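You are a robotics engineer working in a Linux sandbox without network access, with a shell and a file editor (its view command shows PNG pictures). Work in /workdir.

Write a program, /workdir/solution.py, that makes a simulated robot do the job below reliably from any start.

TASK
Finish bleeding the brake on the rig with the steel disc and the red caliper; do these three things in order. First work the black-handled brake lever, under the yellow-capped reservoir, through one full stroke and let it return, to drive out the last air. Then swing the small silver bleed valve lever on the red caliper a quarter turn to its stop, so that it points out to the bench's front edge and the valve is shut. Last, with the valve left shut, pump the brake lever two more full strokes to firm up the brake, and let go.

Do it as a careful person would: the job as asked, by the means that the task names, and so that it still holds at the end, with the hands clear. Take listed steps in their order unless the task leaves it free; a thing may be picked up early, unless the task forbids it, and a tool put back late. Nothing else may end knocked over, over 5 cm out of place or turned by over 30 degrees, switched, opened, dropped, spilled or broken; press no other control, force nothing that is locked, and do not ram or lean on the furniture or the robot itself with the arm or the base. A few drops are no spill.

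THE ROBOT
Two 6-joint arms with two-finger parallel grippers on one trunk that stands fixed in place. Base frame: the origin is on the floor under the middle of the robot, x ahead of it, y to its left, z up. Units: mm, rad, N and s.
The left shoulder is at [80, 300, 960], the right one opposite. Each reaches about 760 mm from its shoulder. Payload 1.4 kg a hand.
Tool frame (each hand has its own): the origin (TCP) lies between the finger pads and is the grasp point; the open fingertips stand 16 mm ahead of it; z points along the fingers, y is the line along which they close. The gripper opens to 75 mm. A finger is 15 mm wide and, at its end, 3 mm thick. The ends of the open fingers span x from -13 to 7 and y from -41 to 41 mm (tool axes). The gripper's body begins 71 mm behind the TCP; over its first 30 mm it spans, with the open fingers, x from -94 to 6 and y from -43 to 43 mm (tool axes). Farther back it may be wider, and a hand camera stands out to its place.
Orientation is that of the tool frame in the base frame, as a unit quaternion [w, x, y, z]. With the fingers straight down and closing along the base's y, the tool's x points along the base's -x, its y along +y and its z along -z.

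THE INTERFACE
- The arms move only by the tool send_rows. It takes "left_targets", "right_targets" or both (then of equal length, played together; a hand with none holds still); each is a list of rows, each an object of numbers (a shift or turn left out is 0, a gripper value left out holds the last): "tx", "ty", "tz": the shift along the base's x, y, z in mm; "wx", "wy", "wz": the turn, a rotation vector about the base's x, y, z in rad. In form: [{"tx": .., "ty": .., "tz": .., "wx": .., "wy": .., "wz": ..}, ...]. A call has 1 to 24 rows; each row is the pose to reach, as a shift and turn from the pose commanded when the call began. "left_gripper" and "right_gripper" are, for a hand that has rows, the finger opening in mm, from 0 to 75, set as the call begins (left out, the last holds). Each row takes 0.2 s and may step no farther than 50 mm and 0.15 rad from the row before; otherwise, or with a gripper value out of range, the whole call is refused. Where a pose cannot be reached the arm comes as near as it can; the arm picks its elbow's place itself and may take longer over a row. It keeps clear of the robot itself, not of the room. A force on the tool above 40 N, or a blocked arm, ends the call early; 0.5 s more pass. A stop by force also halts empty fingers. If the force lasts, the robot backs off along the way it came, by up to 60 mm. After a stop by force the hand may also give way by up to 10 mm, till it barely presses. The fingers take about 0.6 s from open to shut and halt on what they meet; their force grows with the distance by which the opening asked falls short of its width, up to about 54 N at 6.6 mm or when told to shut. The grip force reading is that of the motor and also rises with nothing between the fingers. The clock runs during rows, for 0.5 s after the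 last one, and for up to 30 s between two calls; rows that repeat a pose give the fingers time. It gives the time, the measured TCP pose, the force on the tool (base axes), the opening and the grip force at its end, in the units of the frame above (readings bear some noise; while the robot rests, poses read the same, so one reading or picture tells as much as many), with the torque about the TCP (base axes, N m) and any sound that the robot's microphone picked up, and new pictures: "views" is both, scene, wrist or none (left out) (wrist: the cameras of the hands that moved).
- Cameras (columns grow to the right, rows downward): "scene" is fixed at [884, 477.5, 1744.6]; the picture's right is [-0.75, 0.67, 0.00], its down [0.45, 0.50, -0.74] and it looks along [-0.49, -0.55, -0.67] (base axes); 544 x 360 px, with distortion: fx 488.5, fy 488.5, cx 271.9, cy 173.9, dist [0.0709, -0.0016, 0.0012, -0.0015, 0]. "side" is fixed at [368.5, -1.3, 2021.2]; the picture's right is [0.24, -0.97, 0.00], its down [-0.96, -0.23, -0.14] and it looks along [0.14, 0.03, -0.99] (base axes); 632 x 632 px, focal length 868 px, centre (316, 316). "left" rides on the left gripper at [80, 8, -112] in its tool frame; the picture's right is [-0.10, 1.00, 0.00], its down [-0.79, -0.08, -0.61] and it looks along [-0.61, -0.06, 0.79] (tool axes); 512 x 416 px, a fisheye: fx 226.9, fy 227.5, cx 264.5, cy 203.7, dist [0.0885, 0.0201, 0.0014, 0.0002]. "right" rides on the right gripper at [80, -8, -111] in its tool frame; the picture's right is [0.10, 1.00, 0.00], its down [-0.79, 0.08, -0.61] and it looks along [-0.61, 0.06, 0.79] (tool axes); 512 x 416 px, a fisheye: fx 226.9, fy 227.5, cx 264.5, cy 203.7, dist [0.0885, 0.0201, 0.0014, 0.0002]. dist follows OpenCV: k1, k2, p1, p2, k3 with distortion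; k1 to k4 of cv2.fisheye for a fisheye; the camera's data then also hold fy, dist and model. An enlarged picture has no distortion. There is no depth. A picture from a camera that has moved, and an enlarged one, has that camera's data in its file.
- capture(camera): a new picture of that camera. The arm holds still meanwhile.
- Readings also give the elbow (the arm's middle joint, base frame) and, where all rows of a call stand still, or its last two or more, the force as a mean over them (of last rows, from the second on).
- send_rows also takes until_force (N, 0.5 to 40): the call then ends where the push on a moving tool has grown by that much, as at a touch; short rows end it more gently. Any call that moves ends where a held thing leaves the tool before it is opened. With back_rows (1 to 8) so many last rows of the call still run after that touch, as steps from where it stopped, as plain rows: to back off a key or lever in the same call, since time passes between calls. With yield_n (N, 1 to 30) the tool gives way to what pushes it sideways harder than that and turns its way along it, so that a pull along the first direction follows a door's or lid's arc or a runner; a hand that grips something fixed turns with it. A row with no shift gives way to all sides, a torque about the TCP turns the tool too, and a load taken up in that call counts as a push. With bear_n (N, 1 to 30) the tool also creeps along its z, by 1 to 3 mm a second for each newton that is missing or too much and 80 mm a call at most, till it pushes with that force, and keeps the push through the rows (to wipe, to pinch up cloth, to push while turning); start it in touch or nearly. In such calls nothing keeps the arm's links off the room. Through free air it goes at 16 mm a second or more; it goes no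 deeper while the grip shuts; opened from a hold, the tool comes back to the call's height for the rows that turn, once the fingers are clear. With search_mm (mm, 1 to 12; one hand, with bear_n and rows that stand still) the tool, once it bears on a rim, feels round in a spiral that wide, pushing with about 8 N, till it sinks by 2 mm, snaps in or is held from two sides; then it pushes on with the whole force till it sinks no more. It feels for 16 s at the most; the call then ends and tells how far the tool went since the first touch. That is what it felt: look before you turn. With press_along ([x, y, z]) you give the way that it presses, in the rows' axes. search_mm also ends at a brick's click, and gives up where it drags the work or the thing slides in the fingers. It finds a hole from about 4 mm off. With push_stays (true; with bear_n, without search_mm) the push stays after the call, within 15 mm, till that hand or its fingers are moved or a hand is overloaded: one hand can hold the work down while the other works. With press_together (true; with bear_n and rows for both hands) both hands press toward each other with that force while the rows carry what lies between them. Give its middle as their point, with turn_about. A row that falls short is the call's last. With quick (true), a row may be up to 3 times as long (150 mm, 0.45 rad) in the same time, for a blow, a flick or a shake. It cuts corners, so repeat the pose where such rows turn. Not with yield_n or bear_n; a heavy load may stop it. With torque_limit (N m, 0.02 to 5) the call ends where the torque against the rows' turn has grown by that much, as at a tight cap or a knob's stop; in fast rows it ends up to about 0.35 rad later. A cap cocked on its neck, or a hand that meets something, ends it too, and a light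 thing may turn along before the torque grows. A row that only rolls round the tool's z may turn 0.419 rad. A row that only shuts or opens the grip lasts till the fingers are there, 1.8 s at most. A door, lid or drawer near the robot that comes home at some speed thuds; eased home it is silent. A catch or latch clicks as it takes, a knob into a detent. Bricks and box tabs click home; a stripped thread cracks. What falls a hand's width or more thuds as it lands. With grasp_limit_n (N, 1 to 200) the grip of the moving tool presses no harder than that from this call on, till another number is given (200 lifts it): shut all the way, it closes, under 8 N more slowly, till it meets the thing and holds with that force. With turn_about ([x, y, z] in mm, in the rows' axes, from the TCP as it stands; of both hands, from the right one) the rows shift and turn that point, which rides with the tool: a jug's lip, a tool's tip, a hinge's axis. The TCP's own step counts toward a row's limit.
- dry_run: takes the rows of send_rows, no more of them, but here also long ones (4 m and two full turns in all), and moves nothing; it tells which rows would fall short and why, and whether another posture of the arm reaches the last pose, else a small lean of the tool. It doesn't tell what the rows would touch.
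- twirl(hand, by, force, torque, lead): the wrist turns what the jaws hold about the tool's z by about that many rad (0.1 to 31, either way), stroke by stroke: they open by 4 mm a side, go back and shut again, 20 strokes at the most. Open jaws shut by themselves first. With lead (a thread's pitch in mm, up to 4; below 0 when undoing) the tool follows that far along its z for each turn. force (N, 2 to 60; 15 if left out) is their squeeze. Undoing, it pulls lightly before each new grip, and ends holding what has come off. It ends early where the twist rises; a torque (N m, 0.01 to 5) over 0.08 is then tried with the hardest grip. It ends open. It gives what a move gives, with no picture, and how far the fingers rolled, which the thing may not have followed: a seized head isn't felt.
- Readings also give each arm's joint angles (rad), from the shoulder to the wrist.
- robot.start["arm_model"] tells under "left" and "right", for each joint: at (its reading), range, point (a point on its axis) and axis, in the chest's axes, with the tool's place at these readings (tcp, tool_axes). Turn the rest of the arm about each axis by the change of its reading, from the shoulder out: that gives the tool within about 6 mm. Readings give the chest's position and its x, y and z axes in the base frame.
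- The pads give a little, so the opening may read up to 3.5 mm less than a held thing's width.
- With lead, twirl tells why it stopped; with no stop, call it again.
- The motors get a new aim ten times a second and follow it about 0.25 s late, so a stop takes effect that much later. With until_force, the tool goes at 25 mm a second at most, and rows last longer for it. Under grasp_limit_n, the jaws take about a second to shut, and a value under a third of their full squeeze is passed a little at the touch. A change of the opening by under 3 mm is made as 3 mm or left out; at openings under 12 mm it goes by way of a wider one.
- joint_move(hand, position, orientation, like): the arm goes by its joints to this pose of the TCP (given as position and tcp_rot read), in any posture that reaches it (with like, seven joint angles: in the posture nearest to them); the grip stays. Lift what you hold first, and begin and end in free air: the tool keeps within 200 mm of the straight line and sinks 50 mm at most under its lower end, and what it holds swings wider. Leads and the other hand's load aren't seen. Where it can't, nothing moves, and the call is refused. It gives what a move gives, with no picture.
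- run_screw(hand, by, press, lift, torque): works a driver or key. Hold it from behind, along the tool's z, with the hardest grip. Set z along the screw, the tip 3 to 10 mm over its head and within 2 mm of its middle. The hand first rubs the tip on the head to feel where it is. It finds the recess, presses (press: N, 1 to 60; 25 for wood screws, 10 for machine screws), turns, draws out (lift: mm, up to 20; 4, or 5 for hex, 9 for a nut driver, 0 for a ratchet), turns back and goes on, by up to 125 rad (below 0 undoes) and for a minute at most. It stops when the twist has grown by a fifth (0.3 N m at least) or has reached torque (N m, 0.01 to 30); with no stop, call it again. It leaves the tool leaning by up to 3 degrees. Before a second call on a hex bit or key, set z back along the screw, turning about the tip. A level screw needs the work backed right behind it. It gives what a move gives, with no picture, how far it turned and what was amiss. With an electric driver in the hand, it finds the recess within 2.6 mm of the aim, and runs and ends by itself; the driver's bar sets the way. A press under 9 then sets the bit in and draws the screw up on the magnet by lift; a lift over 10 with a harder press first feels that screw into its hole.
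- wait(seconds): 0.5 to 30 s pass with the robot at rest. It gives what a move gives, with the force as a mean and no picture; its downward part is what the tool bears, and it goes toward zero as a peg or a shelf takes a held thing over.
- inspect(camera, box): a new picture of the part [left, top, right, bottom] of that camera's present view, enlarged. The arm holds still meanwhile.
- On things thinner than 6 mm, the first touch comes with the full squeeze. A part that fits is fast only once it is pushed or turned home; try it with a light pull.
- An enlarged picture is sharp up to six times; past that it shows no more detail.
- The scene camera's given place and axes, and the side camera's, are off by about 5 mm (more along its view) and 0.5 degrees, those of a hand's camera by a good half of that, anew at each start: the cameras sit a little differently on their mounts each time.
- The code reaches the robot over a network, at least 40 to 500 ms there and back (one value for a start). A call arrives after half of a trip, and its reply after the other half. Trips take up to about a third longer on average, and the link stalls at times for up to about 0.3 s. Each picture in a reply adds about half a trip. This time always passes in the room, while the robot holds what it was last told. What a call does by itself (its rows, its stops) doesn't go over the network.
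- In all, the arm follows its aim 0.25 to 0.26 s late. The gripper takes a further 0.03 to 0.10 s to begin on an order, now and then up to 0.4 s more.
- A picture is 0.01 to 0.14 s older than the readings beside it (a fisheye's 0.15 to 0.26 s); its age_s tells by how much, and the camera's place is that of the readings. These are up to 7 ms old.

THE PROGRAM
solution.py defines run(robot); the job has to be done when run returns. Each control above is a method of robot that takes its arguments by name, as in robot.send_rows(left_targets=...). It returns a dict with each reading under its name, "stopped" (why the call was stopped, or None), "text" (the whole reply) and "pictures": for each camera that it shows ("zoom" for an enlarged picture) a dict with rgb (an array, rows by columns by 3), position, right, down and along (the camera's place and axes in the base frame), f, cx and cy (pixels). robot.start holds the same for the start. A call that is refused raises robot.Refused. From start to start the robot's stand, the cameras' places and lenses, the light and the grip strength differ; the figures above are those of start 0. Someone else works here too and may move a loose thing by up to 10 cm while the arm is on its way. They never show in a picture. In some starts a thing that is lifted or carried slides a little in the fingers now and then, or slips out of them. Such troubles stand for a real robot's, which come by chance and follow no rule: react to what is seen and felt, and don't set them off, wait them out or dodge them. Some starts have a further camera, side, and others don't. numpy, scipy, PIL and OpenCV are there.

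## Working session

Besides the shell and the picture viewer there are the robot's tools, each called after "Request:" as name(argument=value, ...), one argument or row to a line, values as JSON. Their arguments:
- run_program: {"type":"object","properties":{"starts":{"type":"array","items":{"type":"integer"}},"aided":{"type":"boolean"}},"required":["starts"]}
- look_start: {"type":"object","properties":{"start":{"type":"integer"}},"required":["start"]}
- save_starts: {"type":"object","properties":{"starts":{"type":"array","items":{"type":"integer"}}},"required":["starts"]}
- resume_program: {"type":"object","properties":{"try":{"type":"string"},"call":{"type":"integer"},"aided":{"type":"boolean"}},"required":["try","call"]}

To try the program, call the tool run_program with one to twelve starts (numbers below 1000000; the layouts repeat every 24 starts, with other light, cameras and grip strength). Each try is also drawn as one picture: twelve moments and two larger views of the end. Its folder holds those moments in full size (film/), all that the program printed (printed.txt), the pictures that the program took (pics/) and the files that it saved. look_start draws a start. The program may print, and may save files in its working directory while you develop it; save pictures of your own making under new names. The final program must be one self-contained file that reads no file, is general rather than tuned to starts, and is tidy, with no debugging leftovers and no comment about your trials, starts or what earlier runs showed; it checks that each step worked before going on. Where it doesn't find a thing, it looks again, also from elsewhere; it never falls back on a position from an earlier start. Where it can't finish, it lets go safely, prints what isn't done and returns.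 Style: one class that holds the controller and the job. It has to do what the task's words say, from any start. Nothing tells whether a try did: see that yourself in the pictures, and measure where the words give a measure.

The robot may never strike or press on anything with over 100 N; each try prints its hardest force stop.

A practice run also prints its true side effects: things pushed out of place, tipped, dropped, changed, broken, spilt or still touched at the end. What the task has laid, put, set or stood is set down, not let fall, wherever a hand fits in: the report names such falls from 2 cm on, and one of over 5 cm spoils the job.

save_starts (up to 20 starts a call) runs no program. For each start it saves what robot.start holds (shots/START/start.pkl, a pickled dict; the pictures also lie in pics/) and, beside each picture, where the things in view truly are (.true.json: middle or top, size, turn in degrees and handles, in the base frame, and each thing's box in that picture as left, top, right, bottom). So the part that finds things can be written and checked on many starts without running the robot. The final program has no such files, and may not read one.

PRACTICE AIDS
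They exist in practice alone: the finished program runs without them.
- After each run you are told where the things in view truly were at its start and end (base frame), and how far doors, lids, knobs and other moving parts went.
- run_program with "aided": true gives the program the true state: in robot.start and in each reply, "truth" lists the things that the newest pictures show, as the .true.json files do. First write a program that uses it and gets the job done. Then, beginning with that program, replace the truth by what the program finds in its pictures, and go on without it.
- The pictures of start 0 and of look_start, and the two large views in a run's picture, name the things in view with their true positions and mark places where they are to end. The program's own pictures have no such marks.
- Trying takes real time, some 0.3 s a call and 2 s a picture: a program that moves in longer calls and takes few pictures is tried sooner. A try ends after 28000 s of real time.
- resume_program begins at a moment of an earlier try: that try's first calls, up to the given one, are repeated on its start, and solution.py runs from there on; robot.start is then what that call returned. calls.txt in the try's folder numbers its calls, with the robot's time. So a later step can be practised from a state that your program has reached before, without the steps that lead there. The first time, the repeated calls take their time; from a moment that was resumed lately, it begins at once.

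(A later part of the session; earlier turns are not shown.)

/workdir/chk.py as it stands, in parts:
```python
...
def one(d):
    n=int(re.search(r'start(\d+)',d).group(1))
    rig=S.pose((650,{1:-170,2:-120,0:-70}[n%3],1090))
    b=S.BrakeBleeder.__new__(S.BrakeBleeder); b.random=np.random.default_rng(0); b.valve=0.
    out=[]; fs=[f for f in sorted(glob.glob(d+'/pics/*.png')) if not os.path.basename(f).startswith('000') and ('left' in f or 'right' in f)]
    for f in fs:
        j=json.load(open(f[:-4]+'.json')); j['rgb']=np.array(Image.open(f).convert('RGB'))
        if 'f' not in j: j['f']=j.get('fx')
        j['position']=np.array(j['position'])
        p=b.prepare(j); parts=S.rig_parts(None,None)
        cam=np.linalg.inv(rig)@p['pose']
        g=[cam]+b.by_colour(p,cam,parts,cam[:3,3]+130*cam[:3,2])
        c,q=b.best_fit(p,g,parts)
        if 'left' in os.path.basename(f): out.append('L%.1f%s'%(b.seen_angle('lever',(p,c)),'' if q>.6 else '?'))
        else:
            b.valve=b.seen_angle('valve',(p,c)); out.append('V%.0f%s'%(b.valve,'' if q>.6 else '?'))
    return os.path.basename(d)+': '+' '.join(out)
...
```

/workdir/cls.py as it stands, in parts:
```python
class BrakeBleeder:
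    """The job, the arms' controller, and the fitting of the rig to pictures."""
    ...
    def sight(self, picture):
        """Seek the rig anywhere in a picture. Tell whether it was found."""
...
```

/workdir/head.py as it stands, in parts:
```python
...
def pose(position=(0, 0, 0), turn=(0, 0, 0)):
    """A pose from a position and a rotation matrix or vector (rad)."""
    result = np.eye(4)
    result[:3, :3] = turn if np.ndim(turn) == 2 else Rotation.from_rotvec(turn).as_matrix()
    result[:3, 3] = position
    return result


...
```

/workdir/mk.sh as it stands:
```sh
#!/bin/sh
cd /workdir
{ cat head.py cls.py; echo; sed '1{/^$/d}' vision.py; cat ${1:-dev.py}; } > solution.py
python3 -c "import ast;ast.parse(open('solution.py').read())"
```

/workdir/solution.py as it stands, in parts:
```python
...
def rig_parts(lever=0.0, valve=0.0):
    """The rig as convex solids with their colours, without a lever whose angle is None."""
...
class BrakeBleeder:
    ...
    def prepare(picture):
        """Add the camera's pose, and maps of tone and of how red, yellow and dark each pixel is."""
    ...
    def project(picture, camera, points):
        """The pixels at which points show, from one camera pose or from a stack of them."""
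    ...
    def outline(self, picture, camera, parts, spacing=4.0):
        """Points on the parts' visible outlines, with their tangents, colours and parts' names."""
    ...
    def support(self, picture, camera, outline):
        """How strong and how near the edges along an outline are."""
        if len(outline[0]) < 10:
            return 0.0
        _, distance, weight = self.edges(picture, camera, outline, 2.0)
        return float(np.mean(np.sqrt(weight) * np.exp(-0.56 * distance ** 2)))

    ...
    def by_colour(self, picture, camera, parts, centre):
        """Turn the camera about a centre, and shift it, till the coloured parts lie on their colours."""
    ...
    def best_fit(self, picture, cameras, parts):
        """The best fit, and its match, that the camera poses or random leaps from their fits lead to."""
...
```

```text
truly, at the start (base frame, mm): brake lever middle [544.0, 165.0, 1066.0], turned to -0.0 degrees (shut 0.0, open 22.0); bleed valve lever middle [650.0, -108.0, 1090.0], turned to 90.0 degrees (shut 0.0, open 90.0); sleeved wire middle [480.0, 350.0, 863.0], turned 90.0 degrees; tarnished points cover middle [530.0, 430.0, 873.0], turned 90.0 degrees; locating dowel middle [570.0, -370.0, 894.0], slid to 0.0 (shut 0.0, open 10.0); crankcase cover middle [570.0, -370.0, 875.0], turned 90.0 degrees; brake fluid cup middle [650.0, 270.0, 895.0], turned 90.0 degrees; cordless heat gun middle [689.0, 428.0, 890.0], turned 90.0 degrees; rubber mallet middle [750.0, -360.0, 889.0], turned 90.0 degrees; brake bleeding rig gauge needle middle [627.0, 27.0, 913.0], turned to -0.0 degrees (shut 0.0, open 270.0); bolt middle [606.0, 611.0, 866.0], turned -147.0 degrees; heat gun switch middle [762.0, 390.0, 943.0], turned to -0.0 degrees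 (shut 0.0, open 56.0); drill drawer middle [600.0, 600.0, 724.0], slid to 0.0 (shut 0.0, open 340.0); brake fluid reservoir middle [685.0, 115.0, 1085.0], slid to -0.0 (shut 0.0, open 0.0); brake fluid reservoir cap middle [685.0, 115.0, 1120.0], turned 90.0 degrees; polishing mop middle [650.0, 611.0, 1040.0], turned to 0.0 degrees (shut 0.0, open 360.0)
truly, at the end (base frame, mm): brake lever middle [544.0, 165.0, 1066.0], turned to -0.0 degrees (shut 0.0, open 22.0); bleed valve lever middle [612.0, -70.0, 1090.0], turned to -0.0 degrees (shut 0.0, open 90.0); brake fluid reservoir cap middle [685.0, 115.0, 1120.0], turned 90.0 degrees; sleeved wire middle [480.0, 350.0, 863.0], turned 90.0 degrees; air box lid middle [632.0, -535.0, 1201.0], turned to -0.0 degrees (shut 0.0, open 100.0); brake fluid reservoir middle [685.0, 115.0, 1085.0], slid to -0.0 (shut 0.0, open 0.0); locating dowel middle [570.0, -370.0, 894.0], slid to 0.0 (shut 0.0, open 10.0); tarnished points cover middle [530.0, 430.0, 873.0], turned 90.0 degrees; crankcase cover middle [570.0, -370.0, 875.0], turned 90.0 degrees; brake fluid cup middle [650.0, 270.0, 895.0], turned 90.0 degrees; engine throttle middle [611.0, -630.0, 1168.0], turned to -0.0 degrees (shut 0.0, open 56.0)
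truly, parts that move: brake lever turns from 0 (shut) to 22 (open) degrees: -0 at the start, -0 to 22 on the way, -0 at the end; bleed valve lever turns from 0 (shut) to 90 (open) degrees: 90 at the start, -0 to 90 on the way, -0 at the end; locating dowel slides from 0 (shut) to 10 (open) mm: 0 at the start, 0 to 0 on the way, 0 at the end; brake bleeding rig gauge needle turns from 0 (shut) to 270 (open) degrees: -0 at the start, -0 to 93.4 on the way, 0.5 at the end; heat gun switch turns from 0 (shut) to 56 (open) degrees: -0 at the start, -0 to -0 on the way, -0 at the end; drill drawer slides from 0 (shut) to 340 (open) mm: 0 at the start, 0 to 0 on the way, 0 at the end; brake fluid reservoir slides from 0 (shut) to 0 (open) mm: -0 at the start, -0 to -0 on the way, -0 at the end; polishing mop turns from 0 (shut) to 360 (open) degrees: 0 at the start, 0 to 0 on the way, 0 at the end
The brake is bled and its valve is shut.

start 4317: the program ran to its end; ended at 314 s after 201 calls; force stops 0; side effects: none; picture: runs/019_start4317/film.png
truly, at the start (base frame, mm): brake lever middle [544.0, 115.0, 1066.0], turned to -0.0 degrees (shut 0.0, open 22.0); bleed valve lever middle [650.0, -158.0, 1090.0], turned to 90.0 degrees (shut 0.0, open 90.0); sleeved wire middle [480.0, 300.0, 863.0], turned 90.0 degrees; tarnished points cover middle [530.0, 380.0, 873.0], turned 90.0 degrees; locating dowel middle [570.0, -420.0, 894.0], slid to 0.0 (shut 0.0, open 10.0); crankcase cover middle [570.0, -420.0, 875.0], turned 90.0 degrees; brake fluid cup middle [650.0, 220.0, 895.0], turned 90.0 degrees; cordless heat gun middle [689.0, 378.0, 890.0], turned 90.0 degrees; bolt middle [606.0, 561.0, 866.0], turned -147.0 degrees; rubber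 mallet middle [750.0, -410.0, 889.0], turned 90.0 degrees; drill drawer middle [600.0, 550.0, 724.0], slid to 0.0 (shut 0.0, open 340.0); brake bleeding rig gauge needle middle [627.0, -23.0, 913.0], turned to -0.0 degrees (shut 0.0, open 270.0); heat gun switch middle [762.0, 340.0, 943.0], turned to -0.0 degrees (shut 0.0, open 56.0); polishing mop middle [650.0, 561.0, 1040.0], turned to 0.0 degrees (shut 0.0, open 360.0); brake fluid reservoir middle [685.0, 65.0, 1085.0], slid to -0.0 (shut 0.0, open 0.0); brake fluid reservoir cap middle [685.0, 65.0, 1120.0], turned 90.0 degrees
truly, at the end (base frame, mm): brake lever middle [544.0, 115.0, 1066.0], turned to -0.0 degrees (shut 0.0, open 22.0); bleed valve lever middle [612.0, -120.0, 1090.0], turned to 0.0 degrees (shut 0.0, open 90.0); sleeved wire middle [480.0, 300.0, 863.0], turned 90.0 degrees; tarnished points cover middle [530.0, 380.0, 873.0], turned 90.0 degrees; brake fluid reservoir cap middle [685.0, 65.0, 1120.0], turned 90.0 degrees; locating dowel middle [570.0, -420.0, 894.0], slid to 0.0 (shut 0.0, open 10.0); brake fluid reservoir middle [685.0, 65.0, 1085.0], slid to -0.0 (shut 0.0, open 0.0); air box lid middle [632.0, -585.0, 1201.0], turned to -0.0 degrees (shut 0.0, open 100.0); crankcase cover middle [570.0, -420.0, 875.0], turned 90.0 degrees; brake fluid cup middle [650.0, 220.0, 895.0], turned 90.0 degrees; polishing mop middle [650.0, 561.0, 1040.0], turned to 0.0 degrees (shut 0.0, open 360.0); cordless heat gun middle [689.0, 378.0, 890.0], turned 90.0 degrees
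truly, parts that move: brake lever turns from 0 (shut) to 22 (open) degrees: -0 at the start, -0 to 22 on the way, -0 at the end; bleed valve lever turns from 0 (shut) to 90 (open) degrees: 90 at the start, -0 to 90 on the way, 0 at the end; locating dowel slides from 0 (shut) to 10 (open) mm: 0 at the start, 0 to 0 on the way, 0 at the end; drill drawer slides from 0 (shut) to 340 (open) mm: 0 at the start, 0 to 0 on the way, 0 at the end; brake bleeding rig gauge needle turns from 0 (shut) to 270 (open) degrees: -0 at the start, -0 to 92.7 on the way, 0.4 at the end; heat gun switch turns from 0 (shut) to 56 (open) degrees: -0 at the start, -0 to -0 on the way, -0 at the end; polishing mop turns from 0 (shut) to 360 (open) degrees: 0 at the start, 0 to 0 on the way, 0 at the end; brake fluid reservoir slides from 0 (shut) to 0 (open) mm: -0 at the start, -0 to -0 on the way, -0 at the end
The brake is bled and its valve is shut.
```

```bash
cd /workdir && python3 - <<'E'
s=open('chk.py').read()
s=s.replace("rig=S.pose((650,{1:-170,2:-120,0:-70}[n%3],1090))","""b=S.BrakeBleeder.__new__(S.BrakeBleeder); b.random=np.random.default_rng(0); b.valve=0.
    for c in ('side','scene'):
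        f=d+'/pics/000_%s.png'%c
        if os.path.exists(f):
            j=json.load(open(f[:-4]+'.json')); j['rgb']=np.array(Image.open(f).convert('RGB')); j['position']=np.array(j['position'])
            if b.sight(j): break
    rig=b.rig""")
open('chk.py','w').write(s)
E
OMP_NUM_THREADS=1 OPENBLAS_NUM_THREADS=1 python3 chk.py 019
```

```text
019_start1014: L0.8 L0.3 L0.3 L22.6 L22.6 L22.6 L0.3 V2 V0 V0 V90 L0.3 L0.6 L0.3 L21.7 L22.6 L22.6 L22.6 L21.9 L22.6 L22.6 L22.6 L0.3
019_start206: L0.3 L0.6 L0.3 L19.5 L20.5 L21.4 L22.4 L22.8 L22.4 L0.6 V2 V0 V0 V90 L0.3 L0.6 L0.3 L19.8 L20.0 L20.5 L21.9 L22.8 L22.8 L20.0 L20.0 L21.2 L0.8? L22.6 L22.6 L0.6
019_start2115: L0.6 L0.8 L0.6 L21.4 L22.8 L22.8 L22.6 L0.8 V0 V0 V89 V90 L0.3 L0.6 L0.3 L20.5 L22.1 L22.6 L22.8 L22.6 L23.1 L22.6 L22.6 L0.8
019_start307: L0.6 L0.6 L0.1 L18.1 L19.8 L20.2 L21.7 L22.6 L22.6 L22.6 L0.6 V-1 V0 V1 V90 L0.3 L0.6 L0.3 L18.4 L19.5 L20.5 L21.2 L22.4 L23.1 L22.6 L18.1 L19.8 L20.5 L21.9 L22.6 L22.4 L22.6 L0.6
019_start3216: L0.6 L0.6 L0.6 L20.5 L21.7 L22.8 L22.6 L22.6 L0.8 V0 V0 V0 V90 L0.3 L0.6 L0.6 L20.5 L21.2 L22.1 L22.6 L22.6 L20.7 L21.4 L22.1 L22.8 L22.8 L22.6 L0.6
019_start408: L0.6 L0.6 L0.3 L19.1 L20.7 L23.5 L22.4 L22.8 L22.8 L0.3 V1 V0 V0 V90 L0.6 L0.6 L0.3 L18.6 L19.5 L20.0 L21.4 L22.4 L22.6 L23.1 L19.5 L21.0 L22.1 L23.1 L22.8 L22.8 L0.3
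019_start4317: L0.8 L0.6 L0.3 L18.4 L19.5 L20.0 L21.2 L21.9 L22.4 L22.6 L22.6 L0.6 V1 V0 V0 V90 L0.3 L0.6 L0.3 L17.4 L18.6 L19.5 L20.5 L21.2 L22.4 L22.6 L22.6 L17.9 L19.1 L19.5 L20.7 L21.7 L22.6 L22.8 L22.6 L0.6
019_start509: L0.6 L0.6 L0.3 L20.2 L21.9 L22.8 L22.8 L22.6 L0.3 V1 V0 V1 V90 L0.3 L0.8 L0.3 L19.8 L21.4 L22.1 L22.6 L22.6 L20.0 L21.4 L22.1 L22.6 L22.8 L0.3
019_start610: L0.6 L0.6 L0.3 L22.1 L22.8 L23.8 L22.8 L0.3 V1 V0 V0 V90 L0.6 L0.8 L0.3 L22.4 L22.8 L23.1 L22.4 L22.8 L22.8 L0.3
019_start711: L0.3 L0.6 L0.3 L21.0 L22.4 L22.6 L22.6 L22.6 L0.3 V1 V0 V0 V90 L0.3 L0.6 L0.3 L20.7 L21.9 L22.6 L22.6 L22.6 L21.0 L22.4 L22.8 L22.6 L22.8 L0.3
019_start812: L0.3 L0.6 L0.3 L18.6 L19.5 L19.8 L21.2 L21.9 L23.1 L23.1 L22.8 L22.8 L0.6 V1 V0 V0 V90 L0.3 L0.6 L0.3 L18.8 L20.2 L21.4 L22.1 L22.6 L22.8 L22.8 L18.1 L19.1 L19.5 L21.0 L22.1 L22.8 L23.1 L22.8 L0.8
019_start913: L0.6 L0.6 L0.3 L21.2 L22.6 L22.8 L22.8 L0.1 V2 V0 V0 V90 L0.6 L0.6 L0.3 L22.4 L22.6 L22.6 L21.0 L22.6 L22.6 L22.6 L0.3
```

View /workdir/runs/019_start4317/film.png

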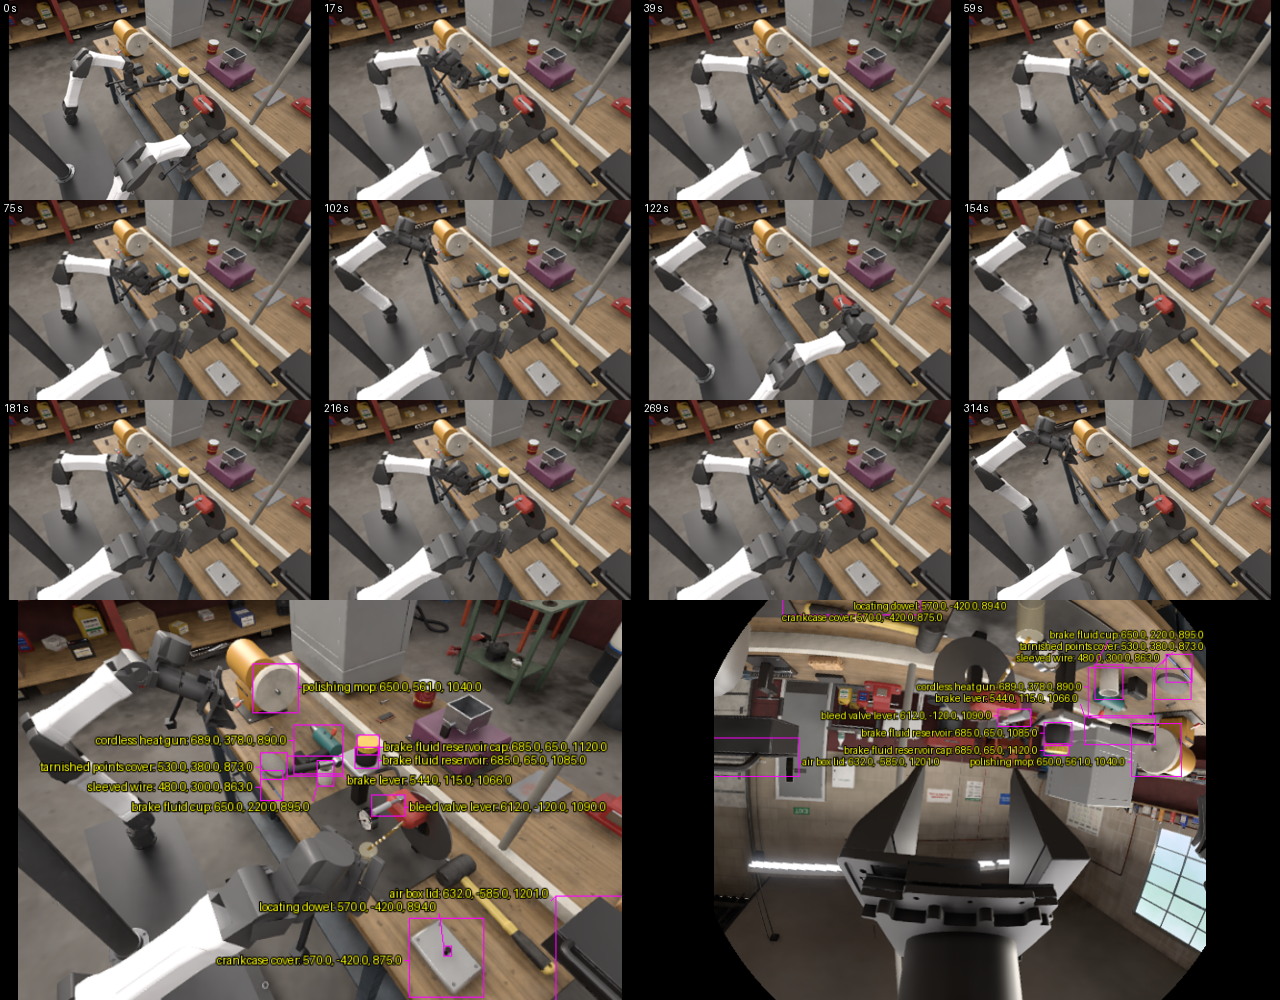

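```bash
cd /workdir && cp solution.py final_v1.py && ./mk.sh dev.py && tail -3 solution.py | cut -c1-100
```

```text
    d=Dev(robot)
    try: d.work()
    finally: pickle.dump(d.D,open('looks.pkl','wb')); pickle.dump(d.P,open('moves.pkl','wb'))
```

Request:
run_program(
  starts=[4317,812,307],
  aided=true,
)

```text
start 4317: the program ran to its end; ended at 307 s after 203 calls; force stops 0; side effects: none; picture: runs/020_start4317/film.png
truly, at the start (base frame, mm): brake lever middle [544.0, 115.0, 1066.0], turned to -0.0 degrees (shut 0.0, open 22.0); bleed valve lever middle [650.0, -158.0, 1090.0], turned to 90.0 degrees (shut 0.0, open 90.0); sleeved wire middle [480.0, 300.0, 863.0], turned 90.0 degrees; tarnished points cover middle [530.0, 380.0, 873.0], turned 90.0 degrees; locating dowel middle [570.0, -420.0, 894.0], slid to 0.0 (shut 0.0, open 10.0); crankcase cover middle [570.0, -420.0, 875.0], turned 90.0 degrees; brake fluid cup middle [650.0, 220.0, 895.0], turned 90.0 degrees; cordless heat gun middle [689.0, 378.0, 890.0], turned 90.0 degrees; bolt middle [606.0, 561.0, 866.0], turned -147.0 degrees; rubber mallet middle [750.0, -410.0, 889.0], turned 90.0 degrees; drill drawer middle [600.0, 550.0, 724.0], slid to 0.0 (shut 0.0, open 340.0); brake bleeding rig gauge needle middle [627.0, -23.0, 913.0], turned to -0.0 degrees (shut 0.0, open 270.0); heat gun switch middle [762.0, 340.0, 943.0], turned to -0.0 degrees (shut 0.0, open 56.0); polishing mop middle [650.0, 561.0, 1040.0], turned to 0.0 degrees (shut 0.0, open 360.0); brake fluid reservoir middle [685.0, 65.0, 1085.0], slid to -0.0 (shut 0.0, open 0.0); brake fluid reservoir cap middle [685.0, 65.0, 1120.0], turned 90.0 degrees
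truly, at the end (base frame, mm): brake lever middle [544.0, 115.0, 1066.0], turned to -0.0 degrees (shut 0.0, open 22.0); bleed valve lever middle [612.0, -120.0, 1090.0], turned to 0.0 degrees (shut 0.0, open 90.0); sleeved wire middle [480.0, 300.0, 863.0], turned 90.0 degrees; tarnished points cover middle [530.0, 380.0, 873.0], turned 90.0 degrees; brake fluid reservoir cap middle [685.0, 65.0, 1120.0], turned 90.0 degrees; brake fluid reservoir middle [685.0, 65.0, 1085.0], slid to -0.0 (shut 0.0, open 0.0); locating dowel middle [570.0, -420.0, 894.0], slid to 0.0 (shut 0.0, open 10.0); air box lid middle [632.0, -585.0, 1201.0], turned to -0.0 degrees (shut 0.0, open 100.0); crankcase cover middle [570.0, -420.0, 875.0], turned 90.0 degrees; brake fluid cup middle [650.0, 220.0, 895.0], turned 90.0 degrees; polishing mop middle [650.0, 561.0, 1040.0], turned to 0.0 degrees (shut 0.0, open 360.0); cordless heat gun middle [689.0, 378.0, 890.0], turned 90.0 degrees
truly, parts that move: brake lever turns from 0 (shut) to 22 (open) degrees: -0 at the start, -0 to 22 on the way, -0 at the end; bleed valve lever turns from 0 (shut) to 90 (open) degrees: 90 at the start, -0 to 90 on the way, 0 at the end; locating dowel slides from 0 (shut) to 10 (open) mm: 0 at the start, 0 to 0 on the way, 0 at the end; drill drawer slides from 0 (shut) to 340 (open) mm: 0 at the start, 0 to 0 on the way, 0 at the end; brake bleeding rig gauge needle turns from 0 (shut) to 270 (open) degrees: -0 at the start, -0 to 93.2 on the way, 0.5 at the end; heat gun switch turns from 0 (shut) to 56 (open) degrees: -0 at the start, -0 to -0 on the way, -0 at the end; polishing mop turns from 0 (shut) to 360 (open) degrees: 0 at the start, 0 to 0 on the way, 0 at the end; brake fluid reservoir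 slides from 0 (shut) to 0 (open) mm: -0 at the start, -0 to -0 on the way, -0 at the end
The brake is bled and its valve is shut.

start 812: the program ran to its end; ended at 276 s after 192 calls; force stops 0; side effects: none; picture: runs/020_start812/film.png
truly, at the start (base frame, mm): brake lever middle [544.0, 115.0, 1066.0], turned to -0.0 degrees (shut 0.0, open 22.0); bleed valve lever middle [650.0, -158.0, 1090.0], turned to 90.0 degrees (shut 0.0, open 90.0); sleeved wire middle [480.0, 300.0, 863.0], turned 90.0 degrees; tarnished points cover middle [530.0, 380.0, 873.0], turned 90.0 degrees; locating dowel middle [570.0, -420.0, 894.0], slid to 0.0 (shut 0.0, open 10.0); crankcase cover middle [570.0, -420.0, 875.0], turned 90.0 degrees; brake fluid cup middle [650.0, 220.0, 895.0], turned 90.0 degrees; cordless heat gun middle [689.0, 378.0, 890.0], turned 90.0 degrees; bolt middle [606.0, 561.0, 866.0], turned -147.0 degrees; rubber mallet middle [750.0, -410.0, 889.0], turned 90.0 degrees; brake bleeding rig gauge needle middle [627.0, -23.0, 913.0], turned to -0.0 degrees (shut 0.0, open 270.0); drill drawer middle [600.0, 550.0, 724.0], slid to 0.0 (shut 0.0, open 340.0); heat gun switch middle [762.0, 340.0, 943.0], turned to -0.0 degrees (shut 0.0, open 56.0); polishing mop middle [650.0, 561.0, 1040.0], turned to 0.0 degrees (shut 0.0, open 360.0); brake fluid reservoir middle [685.0, 65.0, 1085.0], slid to -0.0 (shut 0.0, open 0.0); brake fluid reservoir cap middle [685.0, 65.0, 1120.0], turned 90.0 degrees
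truly, at the end (base frame, mm): brake lever middle [544.0, 115.0, 1066.0], turned to -0.0 degrees (shut 0.0, open 22.0); bleed valve lever middle [612.0, -120.0, 1090.0], turned to 0.0 degrees (shut 0.0, open 90.0); sleeved wire middle [480.0, 300.0, 863.0], turned 90.0 degrees; tarnished points cover middle [530.0, 380.0, 873.0], turned 90.0 degrees; brake fluid reservoir cap middle [685.0, 65.0, 1120.0], turned 90.0 degrees; locating dowel middle [570.0, -420.0, 894.0], slid to 0.0 (shut 0.0, open 10.0); brake fluid reservoir middle [685.0, 65.0, 1085.0], slid to -0.0 (shut 0.0, open 0.0); crankcase cover middle [570.0, -420.0, 875.0], turned 90.0 degrees; air box lid middle [632.0, -585.0, 1201.0], turned to -0.0 degrees (shut 0.0, open 100.0); brake fluid cup middle [650.0, 220.0, 895.0], turned 90.0 degrees; polishing mop middle [650.0, 561.0, 1040.0], turned to 0.0 degrees (shut 0.0, open 360.0)
truly, parts that move: brake lever turns from 0 (shut) to 22 (open) degrees: -0 at the start, -0 to 22 on the way, -0 at the end; bleed valve lever turns from 0 (shut) to 90 (open) degrees: 90 at the start, -0 to 90 on the way, 0 at the end; locating dowel slides from 0 (shut) to 10 (open) mm: 0 at the start, 0 to 0 on the way, 0 at the end; brake bleeding rig gauge needle turns from 0 (shut) to 270 (open) degrees: -0 at the start, -0 to 93.2 on the way, 0.5 at the end; drill drawer slides from 0 (shut) to 340 (open) mm: 0 at the start, 0 to 0 on the way, 0 at the end; heat gun switch turns from 0 (shut) to 56 (open) degrees: -0 at the start, -0 to -0 on the way, -0 at the end; polishing mop turns from 0 (shut) to 360 (open) degrees: 0 at the start, 0 to 0 on the way, 0 at the end; brake fluid reservoir slides from 0 (shut) to 0 (open) mm: -0 at the start, -0 to -0 on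 the way, -0 at the end
The brake is bled and its valve is shut.

start 307: the program ran to its end; ended at 321 s after 180 calls; force stops 0; side effects: none; picture: runs/020_start307/film.png
truly, at the start (base frame, mm): brake lever middle [544.0, 115.0, 1066.0], turned to -0.0 degrees (shut 0.0, open 22.0); bleed valve lever middle [650.0, -158.0, 1090.0], turned to 90.0 degrees (shut 0.0, open 90.0); sleeved wire middle [480.0, 300.0, 863.0], turned 90.0 degrees; tarnished points cover middle [530.0, 380.0, 873.0], turned 90.0 degrees; locating dowel middle [570.0, -420.0, 894.0], slid to 0.0 (shut 0.0, open 10.0); crankcase cover middle [570.0, -420.0, 875.0], turned 90.0 degrees; brake fluid cup middle [650.0, 220.0, 895.0], turned 90.0 degrees; cordless heat gun middle [689.0, 378.0, 890.0], turned 90.0 degrees; bolt middle [606.0, 561.0, 866.0], turned -147.0 degrees; rubber mallet middle [750.0, -410.0, 889.0], turned 90.0 degrees; drill drawer middle [600.0, 550.0, 724.0], slid to 0.0 (shut 0.0, open 340.0); brake bleeding rig gauge needle middle [627.0, -23.0, 913.0], turned to -0.0 degrees (shut 0.0, open 270.0); heat gun switch middle [762.0, 340.0, 943.0], turned to -0.0 degrees (shut 0.0, open 56.0); polishing mop middle [650.0, 561.0, 1040.0], turned to 0.0 degrees (shut 0.0, open 360.0); brake fluid reservoir middle [685.0, 65.0, 1085.0], slid to -0.0 (shut 0.0, open 0.0); brake fluid reservoir cap middle [685.0, 65.0, 1120.0], turned 90.0 degrees
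truly, at the end (base frame, mm): brake lever middle [544.0, 115.0, 1066.0], turned to -0.0 degrees (shut 0.0, open 22.0); bleed valve lever middle [612.0, -120.0, 1090.0], turned to 0.0 degrees (shut 0.0, open 90.0); sleeved wire middle [480.0, 300.0, 863.0], turned 90.0 degrees; locating dowel middle [570.0, -420.0, 894.0], slid to 0.0 (shut 0.0, open 10.0); tarnished points cover middle [530.0, 380.0, 873.0], turned 90.0 degrees; brake fluid reservoir cap middle [685.0, 65.0, 1120.0], turned 90.0 degrees; crankcase cover middle [570.0, -420.0, 875.0], turned 90.0 degrees; brake fluid reservoir middle [685.0, 65.0, 1085.0], slid to -0.0 (shut 0.0, open 0.0); air box lid middle [632.0, -585.0, 1201.0], turned to -0.0 degrees (shut 0.0, open 100.0); brake fluid cup middle [650.0, 220.0, 895.0], turned 90.0 degrees; polishing mop middle [650.0, 561.0, 1040.0], turned to 0.0 degrees (shut 0.0, open 360.0); brake bleeding rig gauge needle middle [627.0, -23.0, 913.0], turned to 0.5 degrees (shut 0.0, open 270.0)
truly, parts that move: brake lever turns from 0 (shut) to 22 (open) degrees: -0 at the start, -0 to 22 on the way, -0 at the end; bleed valve lever turns from 0 (shut) to 90 (open) degrees: 90 at the start, -0 to 90 on the way, 0 at the end; locating dowel slides from 0 (shut) to 10 (open) mm: 0 at the start, 0 to 0 on the way, 0 at the end; drill drawer slides from 0 (shut) to 340 (open) mm: 0 at the start, 0 to 0 on the way, 0 at the end; brake bleeding rig gauge needle turns from 0 (shut) to 270 (open) degrees: -0 at the start, -0 to 92.9 on the way, 0.5 at the end; heat gun switch turns from 0 (shut) to 56 (open) degrees: -0 at the start, -0 to -0 on the way, -0 at the end; polishing mop turns from 0 (shut) to 360 (open) degrees: 0 at the start, 0 to 0 on the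 way, 0 at the end; brake fluid reservoir slides from 0 (shut) to 0 (open) mm: -0 at the start, -0 to -0 on the way, -0 at the end
The brake is bled and its valve is shut.
```

```bash
cd /workdir && cp final_v1.py solution.py && python3 summ.py 020 | cut -c1-260; grep -E "push left" runs/020_start4317/log.txt | sed -n '12,24p' | cut -c1-200
```

```text
== runs/020_start307 The brake is bled and its valve is shut.
   t0 sight True 0.89 [ 649.9 -117.8 1087.6    0.     0.    -0.1]
   t88 stroke (T, T) n 20 Fmax 26 lead 115 felt 21.8 23.0 23.4 23.6 gap 22.1 seen 18.6/18.0 20.0/19.3 20.5/20.0 22.1/21.6 22.8/22.0 22.6/22.0 back -0.0
   t129 take right True 22.1 55.8 [-13.7 -73.6  -3.1] L -0.0 V 79.3 G -0.0
   t150 swing T n 15 Fmax 20 lead 26 felt 95.2/0.8 96.6/-0.0 97.2/-0.0 97.8/-0.0 gap 15.9 seen 0.6/-0.0 8.1/90.0 back 
   t243 stroke (T, T) n 21 Fmax 27 lead 124 felt 21.1 22.5 22.6 22.7 gap 22.1 seen 88.6/0.0 19.1/18.2 20.5/20.0 21.2/20.7 22.6/22.0 22.6/22.0 22.6/22.0 back -0.0
   t309 stroke (T, T) n 21 Fmax 28 lead 120 felt 21.9 23.2 23.2 23.5 gap 22.1 seen 18.4/17.8 19.8/18.9 20.0/19.4 21.2/20.6 22.4/21.8 22.8/22.0 22.6/22.0 back -0.0
   l.84 l.85 l.85 l.74 l.74 l.74 thud l.72 l.74 l.72 l.83 r.68 r.61 r.56 r.72 l.82 l.85 l.84 l.74 l.73 l.73 thud l.72 l.72 l.72 l.74 l.73 l.72 l.74 thud l.70 l.72 l.71 l.84 0.6/-0.0 t316
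== runs/020_start4317 The brake is bled and its valve is shut.
   t0 sight True 0.91 [ 646.7 -119.4 1092.7    0.     0.     0.2]
   t95 stroke (T, T) n 23 Fmax 30 lead 134 felt 20.7 21.9 22.4 22.3 gap 22.1 seen 16.5/15.8 18.1/17.6 18.6/18.1 20.0/19.4 21.0/20.2 22.1/21.4 22.6/22.0 22.6/22.0 back -0.0
   t124 take right True 22.7 50.6 [-14.7 -68.4  -1. ] L -0.0 V 79.3 G -0.0
   t144 swing T n 15 Fmax 22 lead 48 felt 84.8/7.0 92.0/0.2 93.0/-0.0 93.4/-0.0 gap 17.2 seen 0.3/-0.0 0.5/90.0 back 
   t234 stroke (T, T) n 22 Fmax 28 lead 125 felt 21.4 22.6 23.5 23.2 gap 22.1 seen 90.5/0.0 16.7/15.7 17.4/17.0 18.8/18.0 19.8/19.0 20.5/19.8 22.4/21.4 22.6/22.0 22.6/22.0 back -0.0
   t296 stroke (T, T) n 22 Fmax 28 lead 126 felt 22.0 23.0 23.9 23.8 gap 22.1 seen 17.7/16.6 17.9/17.4 18.8/18.2 19.8/18.9 20.7/20.2 22.1/21.3 22.6/22.0 22.6/22.0 back -0.0
   l.82 l.85 l.80 l.74 l.73 l.72 l.73 l.73 thud l.71 l.70 l.73 l.83 r.81 r.79 r.76 r.81 l.79 l.84 l.84 l.73 l.74 l.72 l.72 l.72 thud l.71 l.71 l.71 l.73 l.72 l.71 l.72 l.71 thud l.72 l.70 l.71 l.81 0.6/-0.0 t302
== runs/020_start812 The brake is bled and its valve is shut.
   t0 sight True 0.92 [ 641.4 -122.  1090.8    0.     0.     0.1]
   t84 stroke (T, T) n 22 Fmax 27 lead 128 felt 22.2 22.8 23.1 23.2 gap 22.2 seen 18.6/17.9 19.5/18.6 20.2/19.3 21.2/20.5 21.9/21.2 23.1/22.0 22.8/22.0 22.8/22.0 back -0.0
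   t113 take right True 23.1 55.0 [ -9.6 -68.8  -4.7] L -0.0 V 81.2 G -0.0
   t131 swing T n 16 Fmax 31 lead 41 felt 87.8/2.7 90.7/-0.0 91.0/-0.0 91.4/-0.0 gap 17.7 seen 0.3/-0.0 0.5/90.0 back 
   t209 stroke (T, T) n 21 Fmax 27 lead 124 felt 21.1 21.9 22.4 22.6 gap 22.2 seen 90.5/0.0 19.8/18.9 21.0/19.8 21.4/20.5 22.4/21.7 22.8/22.0 22.8/22.0 back -0.0
   t266 stroke (T, T) n 21 Fmax 28 lead 121 felt 21.7 22.4 23.6 22.9 gap 22.2 seen 18.4/16.9 19.3/18.3 20.2/19.3 21.4/20.6 23.1/21.5 22.8/22.0 22.8/22.0 back -0.0
   l.82 l.87 l.85 l.72 l.73 l.75 l.71 thud l.71 l.71 l.74 l.73 l.83 r.78 r.74 r.72 r.79 l.83 l.85 l.85 l.74 l.73 l.72 thud l.71 l.72 l.71 l.76 l.72 l.74 l.71 thud l.70 l.70 l.71 l.85 0.6/-0.0 t271
t42  push left True 13.8 F [-3.2 -0.9 17.1] E 84 tilt 44 lag [ 57.7 -25.2  91.8  -8.7 -22.1   0.7] pl [-179.4  235.4  -39.3] gap 22.0 L 10.9 V 90.0 G -0.0
t43  push left True 15.8 F [-1.2 -0.6 19.6] E 89 tilt 44 lag [ 60.2 -27.4  94.7  -9.2 -23.2   0.8] pl [-180.3  235.4  -44.5] gap 22.0 L 12.2 V 90.0 G -0.0
t44  push left True 18.1 F [-2.7 -2.4 20.2] E 93 tilt 43 lag [ 62.  -29.   96.8  -9.3 -23.5   0.6] pl [-179.5  235.4  -50.5] gap 22.1 L 13.2 V 90.0 G -0.0
t45  push left True 19.7 F [-3.3 -2.6 21.3] E 99 tilt 43 lag [ 61.5 -29.8 100.2  -9.4 -23.7   0.4] pl [-179.4  235.7  -54.6] gap 22.1 L 14.4 V 90.0 G -0.0
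t46  push left True 21.0 F [-4.5 -2.3 20.5] E 103 tilt 43 lag [ 62.2 -31.6 102.8  -9.6 -24.2   0.3] pl [-179.9  235.3  -58. ] gap 22.1 L 15.8 V 90.0 G -0.0
t52  push left True 18.2 F [-5.7  1.3 18.9] E 105 tilt 44 lag [ 75.8 -34.7 104.1 -10.7 -27.    0.9] pl [-177.4  235.5  -50.8] gap 22.1 L 17.5 V 90.0 G -0.0
t57  push left True 18.4 F [-7.4  1.6 21.4] E 110 tilt 44 lag [ 71.3 -32.6 104.7 -10.1 -25.8   0.7] pl [-176.6  235.3  -51. ] gap 22.1 L 18.1 V 90.0 G -0.0
t63  push left True 19.7 F [-3.5 -0.6 23.7] E 114 tilt 44 lag [ 74.3 -34.4 106.5 -10.5 -26.7   0.6] pl [-176.6  235.7  -54.5] gap 22.1 L 19.4 V 90.0 G -0.0
t68  push left True 20.7 F [-4.6  0.4 23.8] E 118 tilt 44 lag [ 74.7 -35.1 109.1 -10.4 -26.8   0.5] pl [-176.4  235.9  -57.1] gap 22.1 L 20.2 V 90.0 G -0.0
t73  push left True 21.9 F [-8.7  0.2 22.5] E 122 tilt 44 lag [ 75.4 -36.6 110.7 -10.6 -27.2   0.4] pl [-176.4  235.7  -60.1] gap 22.1 L 21.4 V 90.0 G -0.0
t79  push left True 22.4 F [-6.7 -1.  27.5] E 127 tilt 44 lag [ 75.4 -37.6 113.6 -10.6 -27.2   0.3] pl [-176.1  235.6  -61.4] gap 22.1 L 22.0 V 90.0 G -0.0
t84  push left False 22.3 F [-5.6 -3.7 29.6] E 134 tilt 44 lag [ 77.7 -39.4 118.1 -10.9 -28.    0.3] pl [-176.2  235.1  -61. ] gap 22.1 L 22.0 V 90.0 G -0.0
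t171  push left True 1.7 F [ 0.8 -1.   4. ] E 9 tilt 45 lag [ 6.7 -3.7 15.  -1.8 -3.1 -0.1] pl [-174.1  233.4   -8.2] gap 22.1 L 0.1 V 0.0 G -0.0
```

```bash
cd /workdir && grep -E "right|valve" runs/020_start307/log.txt | grep -v push | cut -c1-170; cat > ov.py <<'E'
import sys,pickle,importlib.util,numpy as np,cv2
from PIL import Image
sp=importlib.util.spec_from_file_location('S','/workdir/solution.py'); S=importlib.util.module_from_spec(sp); sp.loader.exec_module(S)
b=S.BrakeBleeder.__new__(S.BrakeBleeder); b.random=np.random.default_rng(0); b.valve=0.
D=[d for d in pickle.load(open(sys.argv[1]+'/looks.pkl','rb')) if d[0]=='right']
ims=[]
for d,v in zip(D,(0,0,0,90)):
    p=b.prepare(d[1]); o=b.outline(p,d[2],S.rig_parts(valve=v)); px=b.project(p,d[2],o[0])
    im=cv2.resize(p['rgb'][:260,100:460],None,fx=2,fy=2,interpolation=cv2.INTER_CUBIC)
    for u,w in px: cv2.circle(im,(int((u-100+.5)*2),int((w+.5)*2)),1,(0,255,0),-1)
    ims.append(im)
Image.fromarray(np.vstack([np.hstack(ims[:2]),np.hstack(ims[2:4])])).save('m.jpg',quality=90)
E
python3 ov.py runs/020_start307
```

```text
t103 look right 0.68 True err [-8.2 -1.7 24.7  3.6 -2.9 -0.6] pl [-104.4 -101.7   43.8] L -0.0 V 90.0 G -0.0
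t103 seen valve 8.1 L -0.0 V 90.0 G -0.0
t112 look right 0.61 True err [-18.8  -9.2  18.4   1.3  -1.7   0.7] pl [ -26.4 -101.4    9.7] L -0.0 V 90.0 G -0.0
t121 look right 0.56 True err [-17.5  -5.7  19.9   1.7  -1.5   0.7] pl [-14.6 -73.1  -1.8] L -0.0 V 90.0 G -0.0
t129 take right True 22.1 55.8 [-13.7 -73.6  -3.1] L -0.0 V 79.3 G -0.0
t158 look right 0.72 True err [-6.9 -4.  24.8  3.5 -2.7 -0.4] pl [-121.2  -99.8   62.4] L -0.0 V 0.0 G -0.0
t158 seen valve 88.6 L -0.0 V 0.0 G -0.0
```

View /workdir/m.jpg

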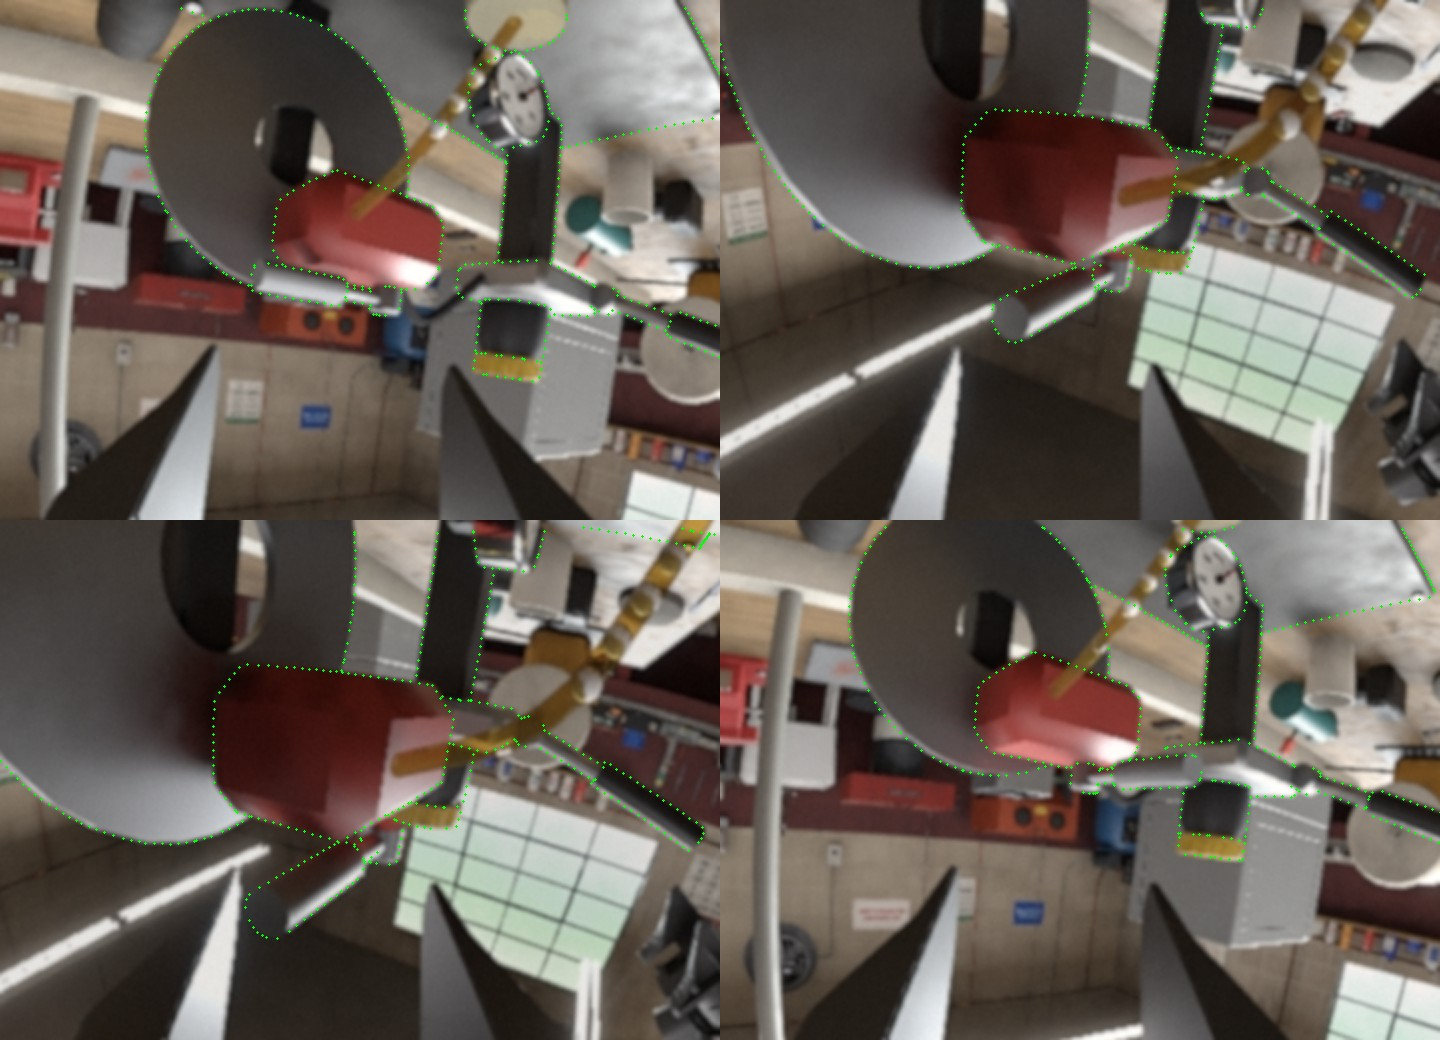

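```bash
cd /workdir && cat > vm.py <<'E'
import sys,glob,json,os,re,importlib.util,pickle,numpy as np
from PIL import Image
from multiprocessing import Pool
import cv2; cv2.setNumThreads(1)
sp=importlib.util.spec_from_file_location('S','/workdir/solution.py'); S=importlib.util.module_from_spec(sp); sp.loader.exec_module(S)
def load(f):
    j=json.load(open(f[:-4]+'.json')); j['rgb']=np.array(Image.open(f).convert('RGB')); j['position']=np.array(j['position']); return j
def one(d):
    b=S.BrakeBleeder.__new__(S.BrakeBleeder); b.random=np.random.default_rng(0); b.valve=0.
    for c in ('side','scene'):
        f=d+'/pics/000_%s.png'%c
        if os.path.exists(f) and b.sight(load(f)): break
    fs=[f for f in sorted(glob.glob(d+'/pics/*_right.png')) if not os.path.basename(f).startswith('000')]
    out=[];keep=[]
    for f,t in ((fs[0],0),(fs[1],0),(fs[-1],90)):
        p=b.prepare(load(f)); parts=S.rig_parts(valve=None)
        cam=np.linalg.inv(b.rig)@p['pose']
        c,q=b.best_fit(p,[cam]+b.by_colour(p,cam,parts,cam[:3,3]+130*cam[:3,2]),parts)
        A=np.linspace(-.08,1.08,110)*90; sc=[]
        for a in A:
            o=b.outline(p,c,S.rig_parts(valve=a),2.); sc.append(b.support(p,c,[v[o[3]=='valve handle'] for v in o]))
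        sc=np.array(sc); far=abs(A-t)>15
        out.append('q%.2f a%5.1f s%.2f far %.2f@%3.0f'%(q,A[sc.argmax()],sc.max(),sc[far].max(),A[far][sc[far].argmax()]))
        keep.append((f,c,t))
    return os.path.basename(d).ljust(14)+' | '.join(out),keep
if __name__=='__main__':
    ds=sorted(sum((glob.glob('runs/%s_start*'%a) for a in sys.argv[1:]),[])); K=[]
    with Pool(4) as P:
        for r,k in P.imap(one,ds): print(r,flush=True); K+=k
    pickle.dump(K,open('vm.pkl','wb'))
E
OMP_NUM_THREADS=1 OPENBLAS_NUM_THREADS=1 python3 vm.py 016 018 019 020
```

```text
016_start1    q0.80 a  1.4 s0.61 far 0.31@ 61 | q0.72 a  0.5 s0.62 far 0.47@ 85 | q0.80 a 90.5 s0.56 far 0.25@ 63
016_start16   q0.76 a  0.5 s0.54 far 0.33@ 61 | q0.73 a  0.5 s0.64 far 0.39@ 74 | q0.77 a 90.5 s0.54 far 0.26@ 50
016_start2    q0.74 a  2.4 s0.60 far 0.33@ 60 | q0.73 a  0.5 s0.64 far 0.39@ 72 | q0.77 a 89.5 s0.53 far 0.29@ 51
016_start3    q0.79 a  0.5 s0.62 far 0.34@ 62 | q0.80 a  0.5 s0.60 far 0.53@ 90 | q0.81 a 90.5 s0.56 far 0.28@ 49
018_start100  q0.76 a  0.5 s0.54 far 0.28@ 55 | q0.73 a  0.5 s0.61 far 0.37@ 76 | q0.79 a 89.5 s0.53 far 0.27@ 58
018_start101  q0.80 a  1.4 s0.57 far 0.27@ 31 | q0.77 a  0.5 s0.60 far 0.44@ 88 | q0.80 a 89.5 s0.52 far 0.28@ 57
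018_start102  q0.83 a  1.4 s0.62 far 0.26@ 45 | q0.79 a  0.5 s0.61 far 0.52@ 89 | q0.81 a 90.5 s0.63 far 0.29@ 49
018_start103  q0.73 a  2.4 s0.47 far 0.33@ 61 | q0.65 a  0.5 s0.57 far 0.34@ 77 | q0.71 a 89.5 s0.45 far 0.27@ 56
018_start104  q0.78 a  1.4 s0.53 far 0.33@ 91 | q0.72 a  0.5 s0.56 far 0.46@ 94 | q0.77 a 89.5 s0.54 far 0.30@ 57
018_start105  q0.72 a  0.5 s0.48 far 0.36@ 96 | q0.68 a  0.5 s0.61 far 0.41@ 83 | q0.76 a 89.5 s0.51 far 0.28@ 63
019_start1014 q0.77 a  2.4 s0.53 far 0.30@ 42 | q0.75 a  0.5 s0.62 far 0.48@ 92 | q0.74 a 90.5 s0.52 far 0.26@ 71
019_start206  q0.73 a  1.4 s0.42 far 0.31@ 89 | q0.69 a  0.5 s0.55 far 0.43@ 89 | q0.73 a 91.5 s0.52 far 0.25@ 50
019_start2115 q0.82 a  0.5 s0.63 far 0.31@ 27 | q0.79 a  0.5 s0.65 far 0.55@ 86 | q0.83 a 90.5 s0.66 far 0.29@ 60
019_start307  q0.69 a  4.3 s0.50 far 0.29@ 35 | q0.65 a  0.5 s0.55 far 0.41@ 89 | q0.68 a 89.5 s0.45 far 0.30@ 61
019_start3216 q0.77 a  0.5 s0.55 far 0.33@ 54 | q0.73 a  0.5 s0.60 far 0.43@ 88 | q0.81 a 89.5 s0.60 far 0.26@ 30
019_start408  q0.81 a  1.4 s0.65 far 0.30@ 60 | q0.79 a  0.5 s0.65 far 0.55@ 90 | q0.81 a 89.5 s0.61 far 0.32@ 50
019_start4317 q0.82 a  0.5 s0.54 far 0.30@ 51 | q0.79 a  0.5 s0.59 far 0.54@ 92 | q0.84 a 91.5 s0.59 far 0.30@ 61
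019_start509  q0.75 a  1.4 s0.57 far 0.36@ 58 | q0.69 a  0.5 s0.57 far 0.41@ 95 | q0.75 a 89.5 s0.53 far 0.32@ 60
019_start610  q0.77 a  1.4 s0.56 far 0.31@ 57 | q0.75 a  0.5 s0.62 far 0.41@ 81 | q0.77 a 89.5 s0.53 far 0.26@ 55
019_start711  q0.75 a  1.4 s0.58 far 0.30@ 58 | q0.73 a  0.5 s0.57 far 0.31@ 97 | q0.78 a 89.5 s0.54 far 0.28@ 71
019_start812  q0.78 a -0.5 s0.63 far 0.36@ 61 | q0.73 a  0.5 s0.66 far 0.29@ 34 | q0.80 a 90.5 s0.54 far 0.30@ 61
019_start913  q0.79 a  2.4 s0.61 far 0.30@ 59 | q0.77 a  0.5 s0.65 far 0.49@ 87 | q0.78 a 89.5 s0.57 far 0.30@ 61
020_start307  q0.68 a  8.1 s0.51 far 0.28@ 45 | q0.64 a  0.5 s0.57 far 0.41@ 91 | q0.72 a 88.6 s0.44 far 0.29@ 64
020_start4317 q0.80 a  0.5 s0.54 far 0.33@ 96 | q0.78 a  0.5 s0.59 far 0.40@ 97 | q0.82 a 91.5 s0.54 far 0.29@ 62
020_start812  q0.78 a  0.5 s0.62 far 0.33@ 61 | q0.72 a  0.5 s0.67 far 0.35@ 57 | q0.79 a 90.5 s0.56 far 0.29@ 64
```

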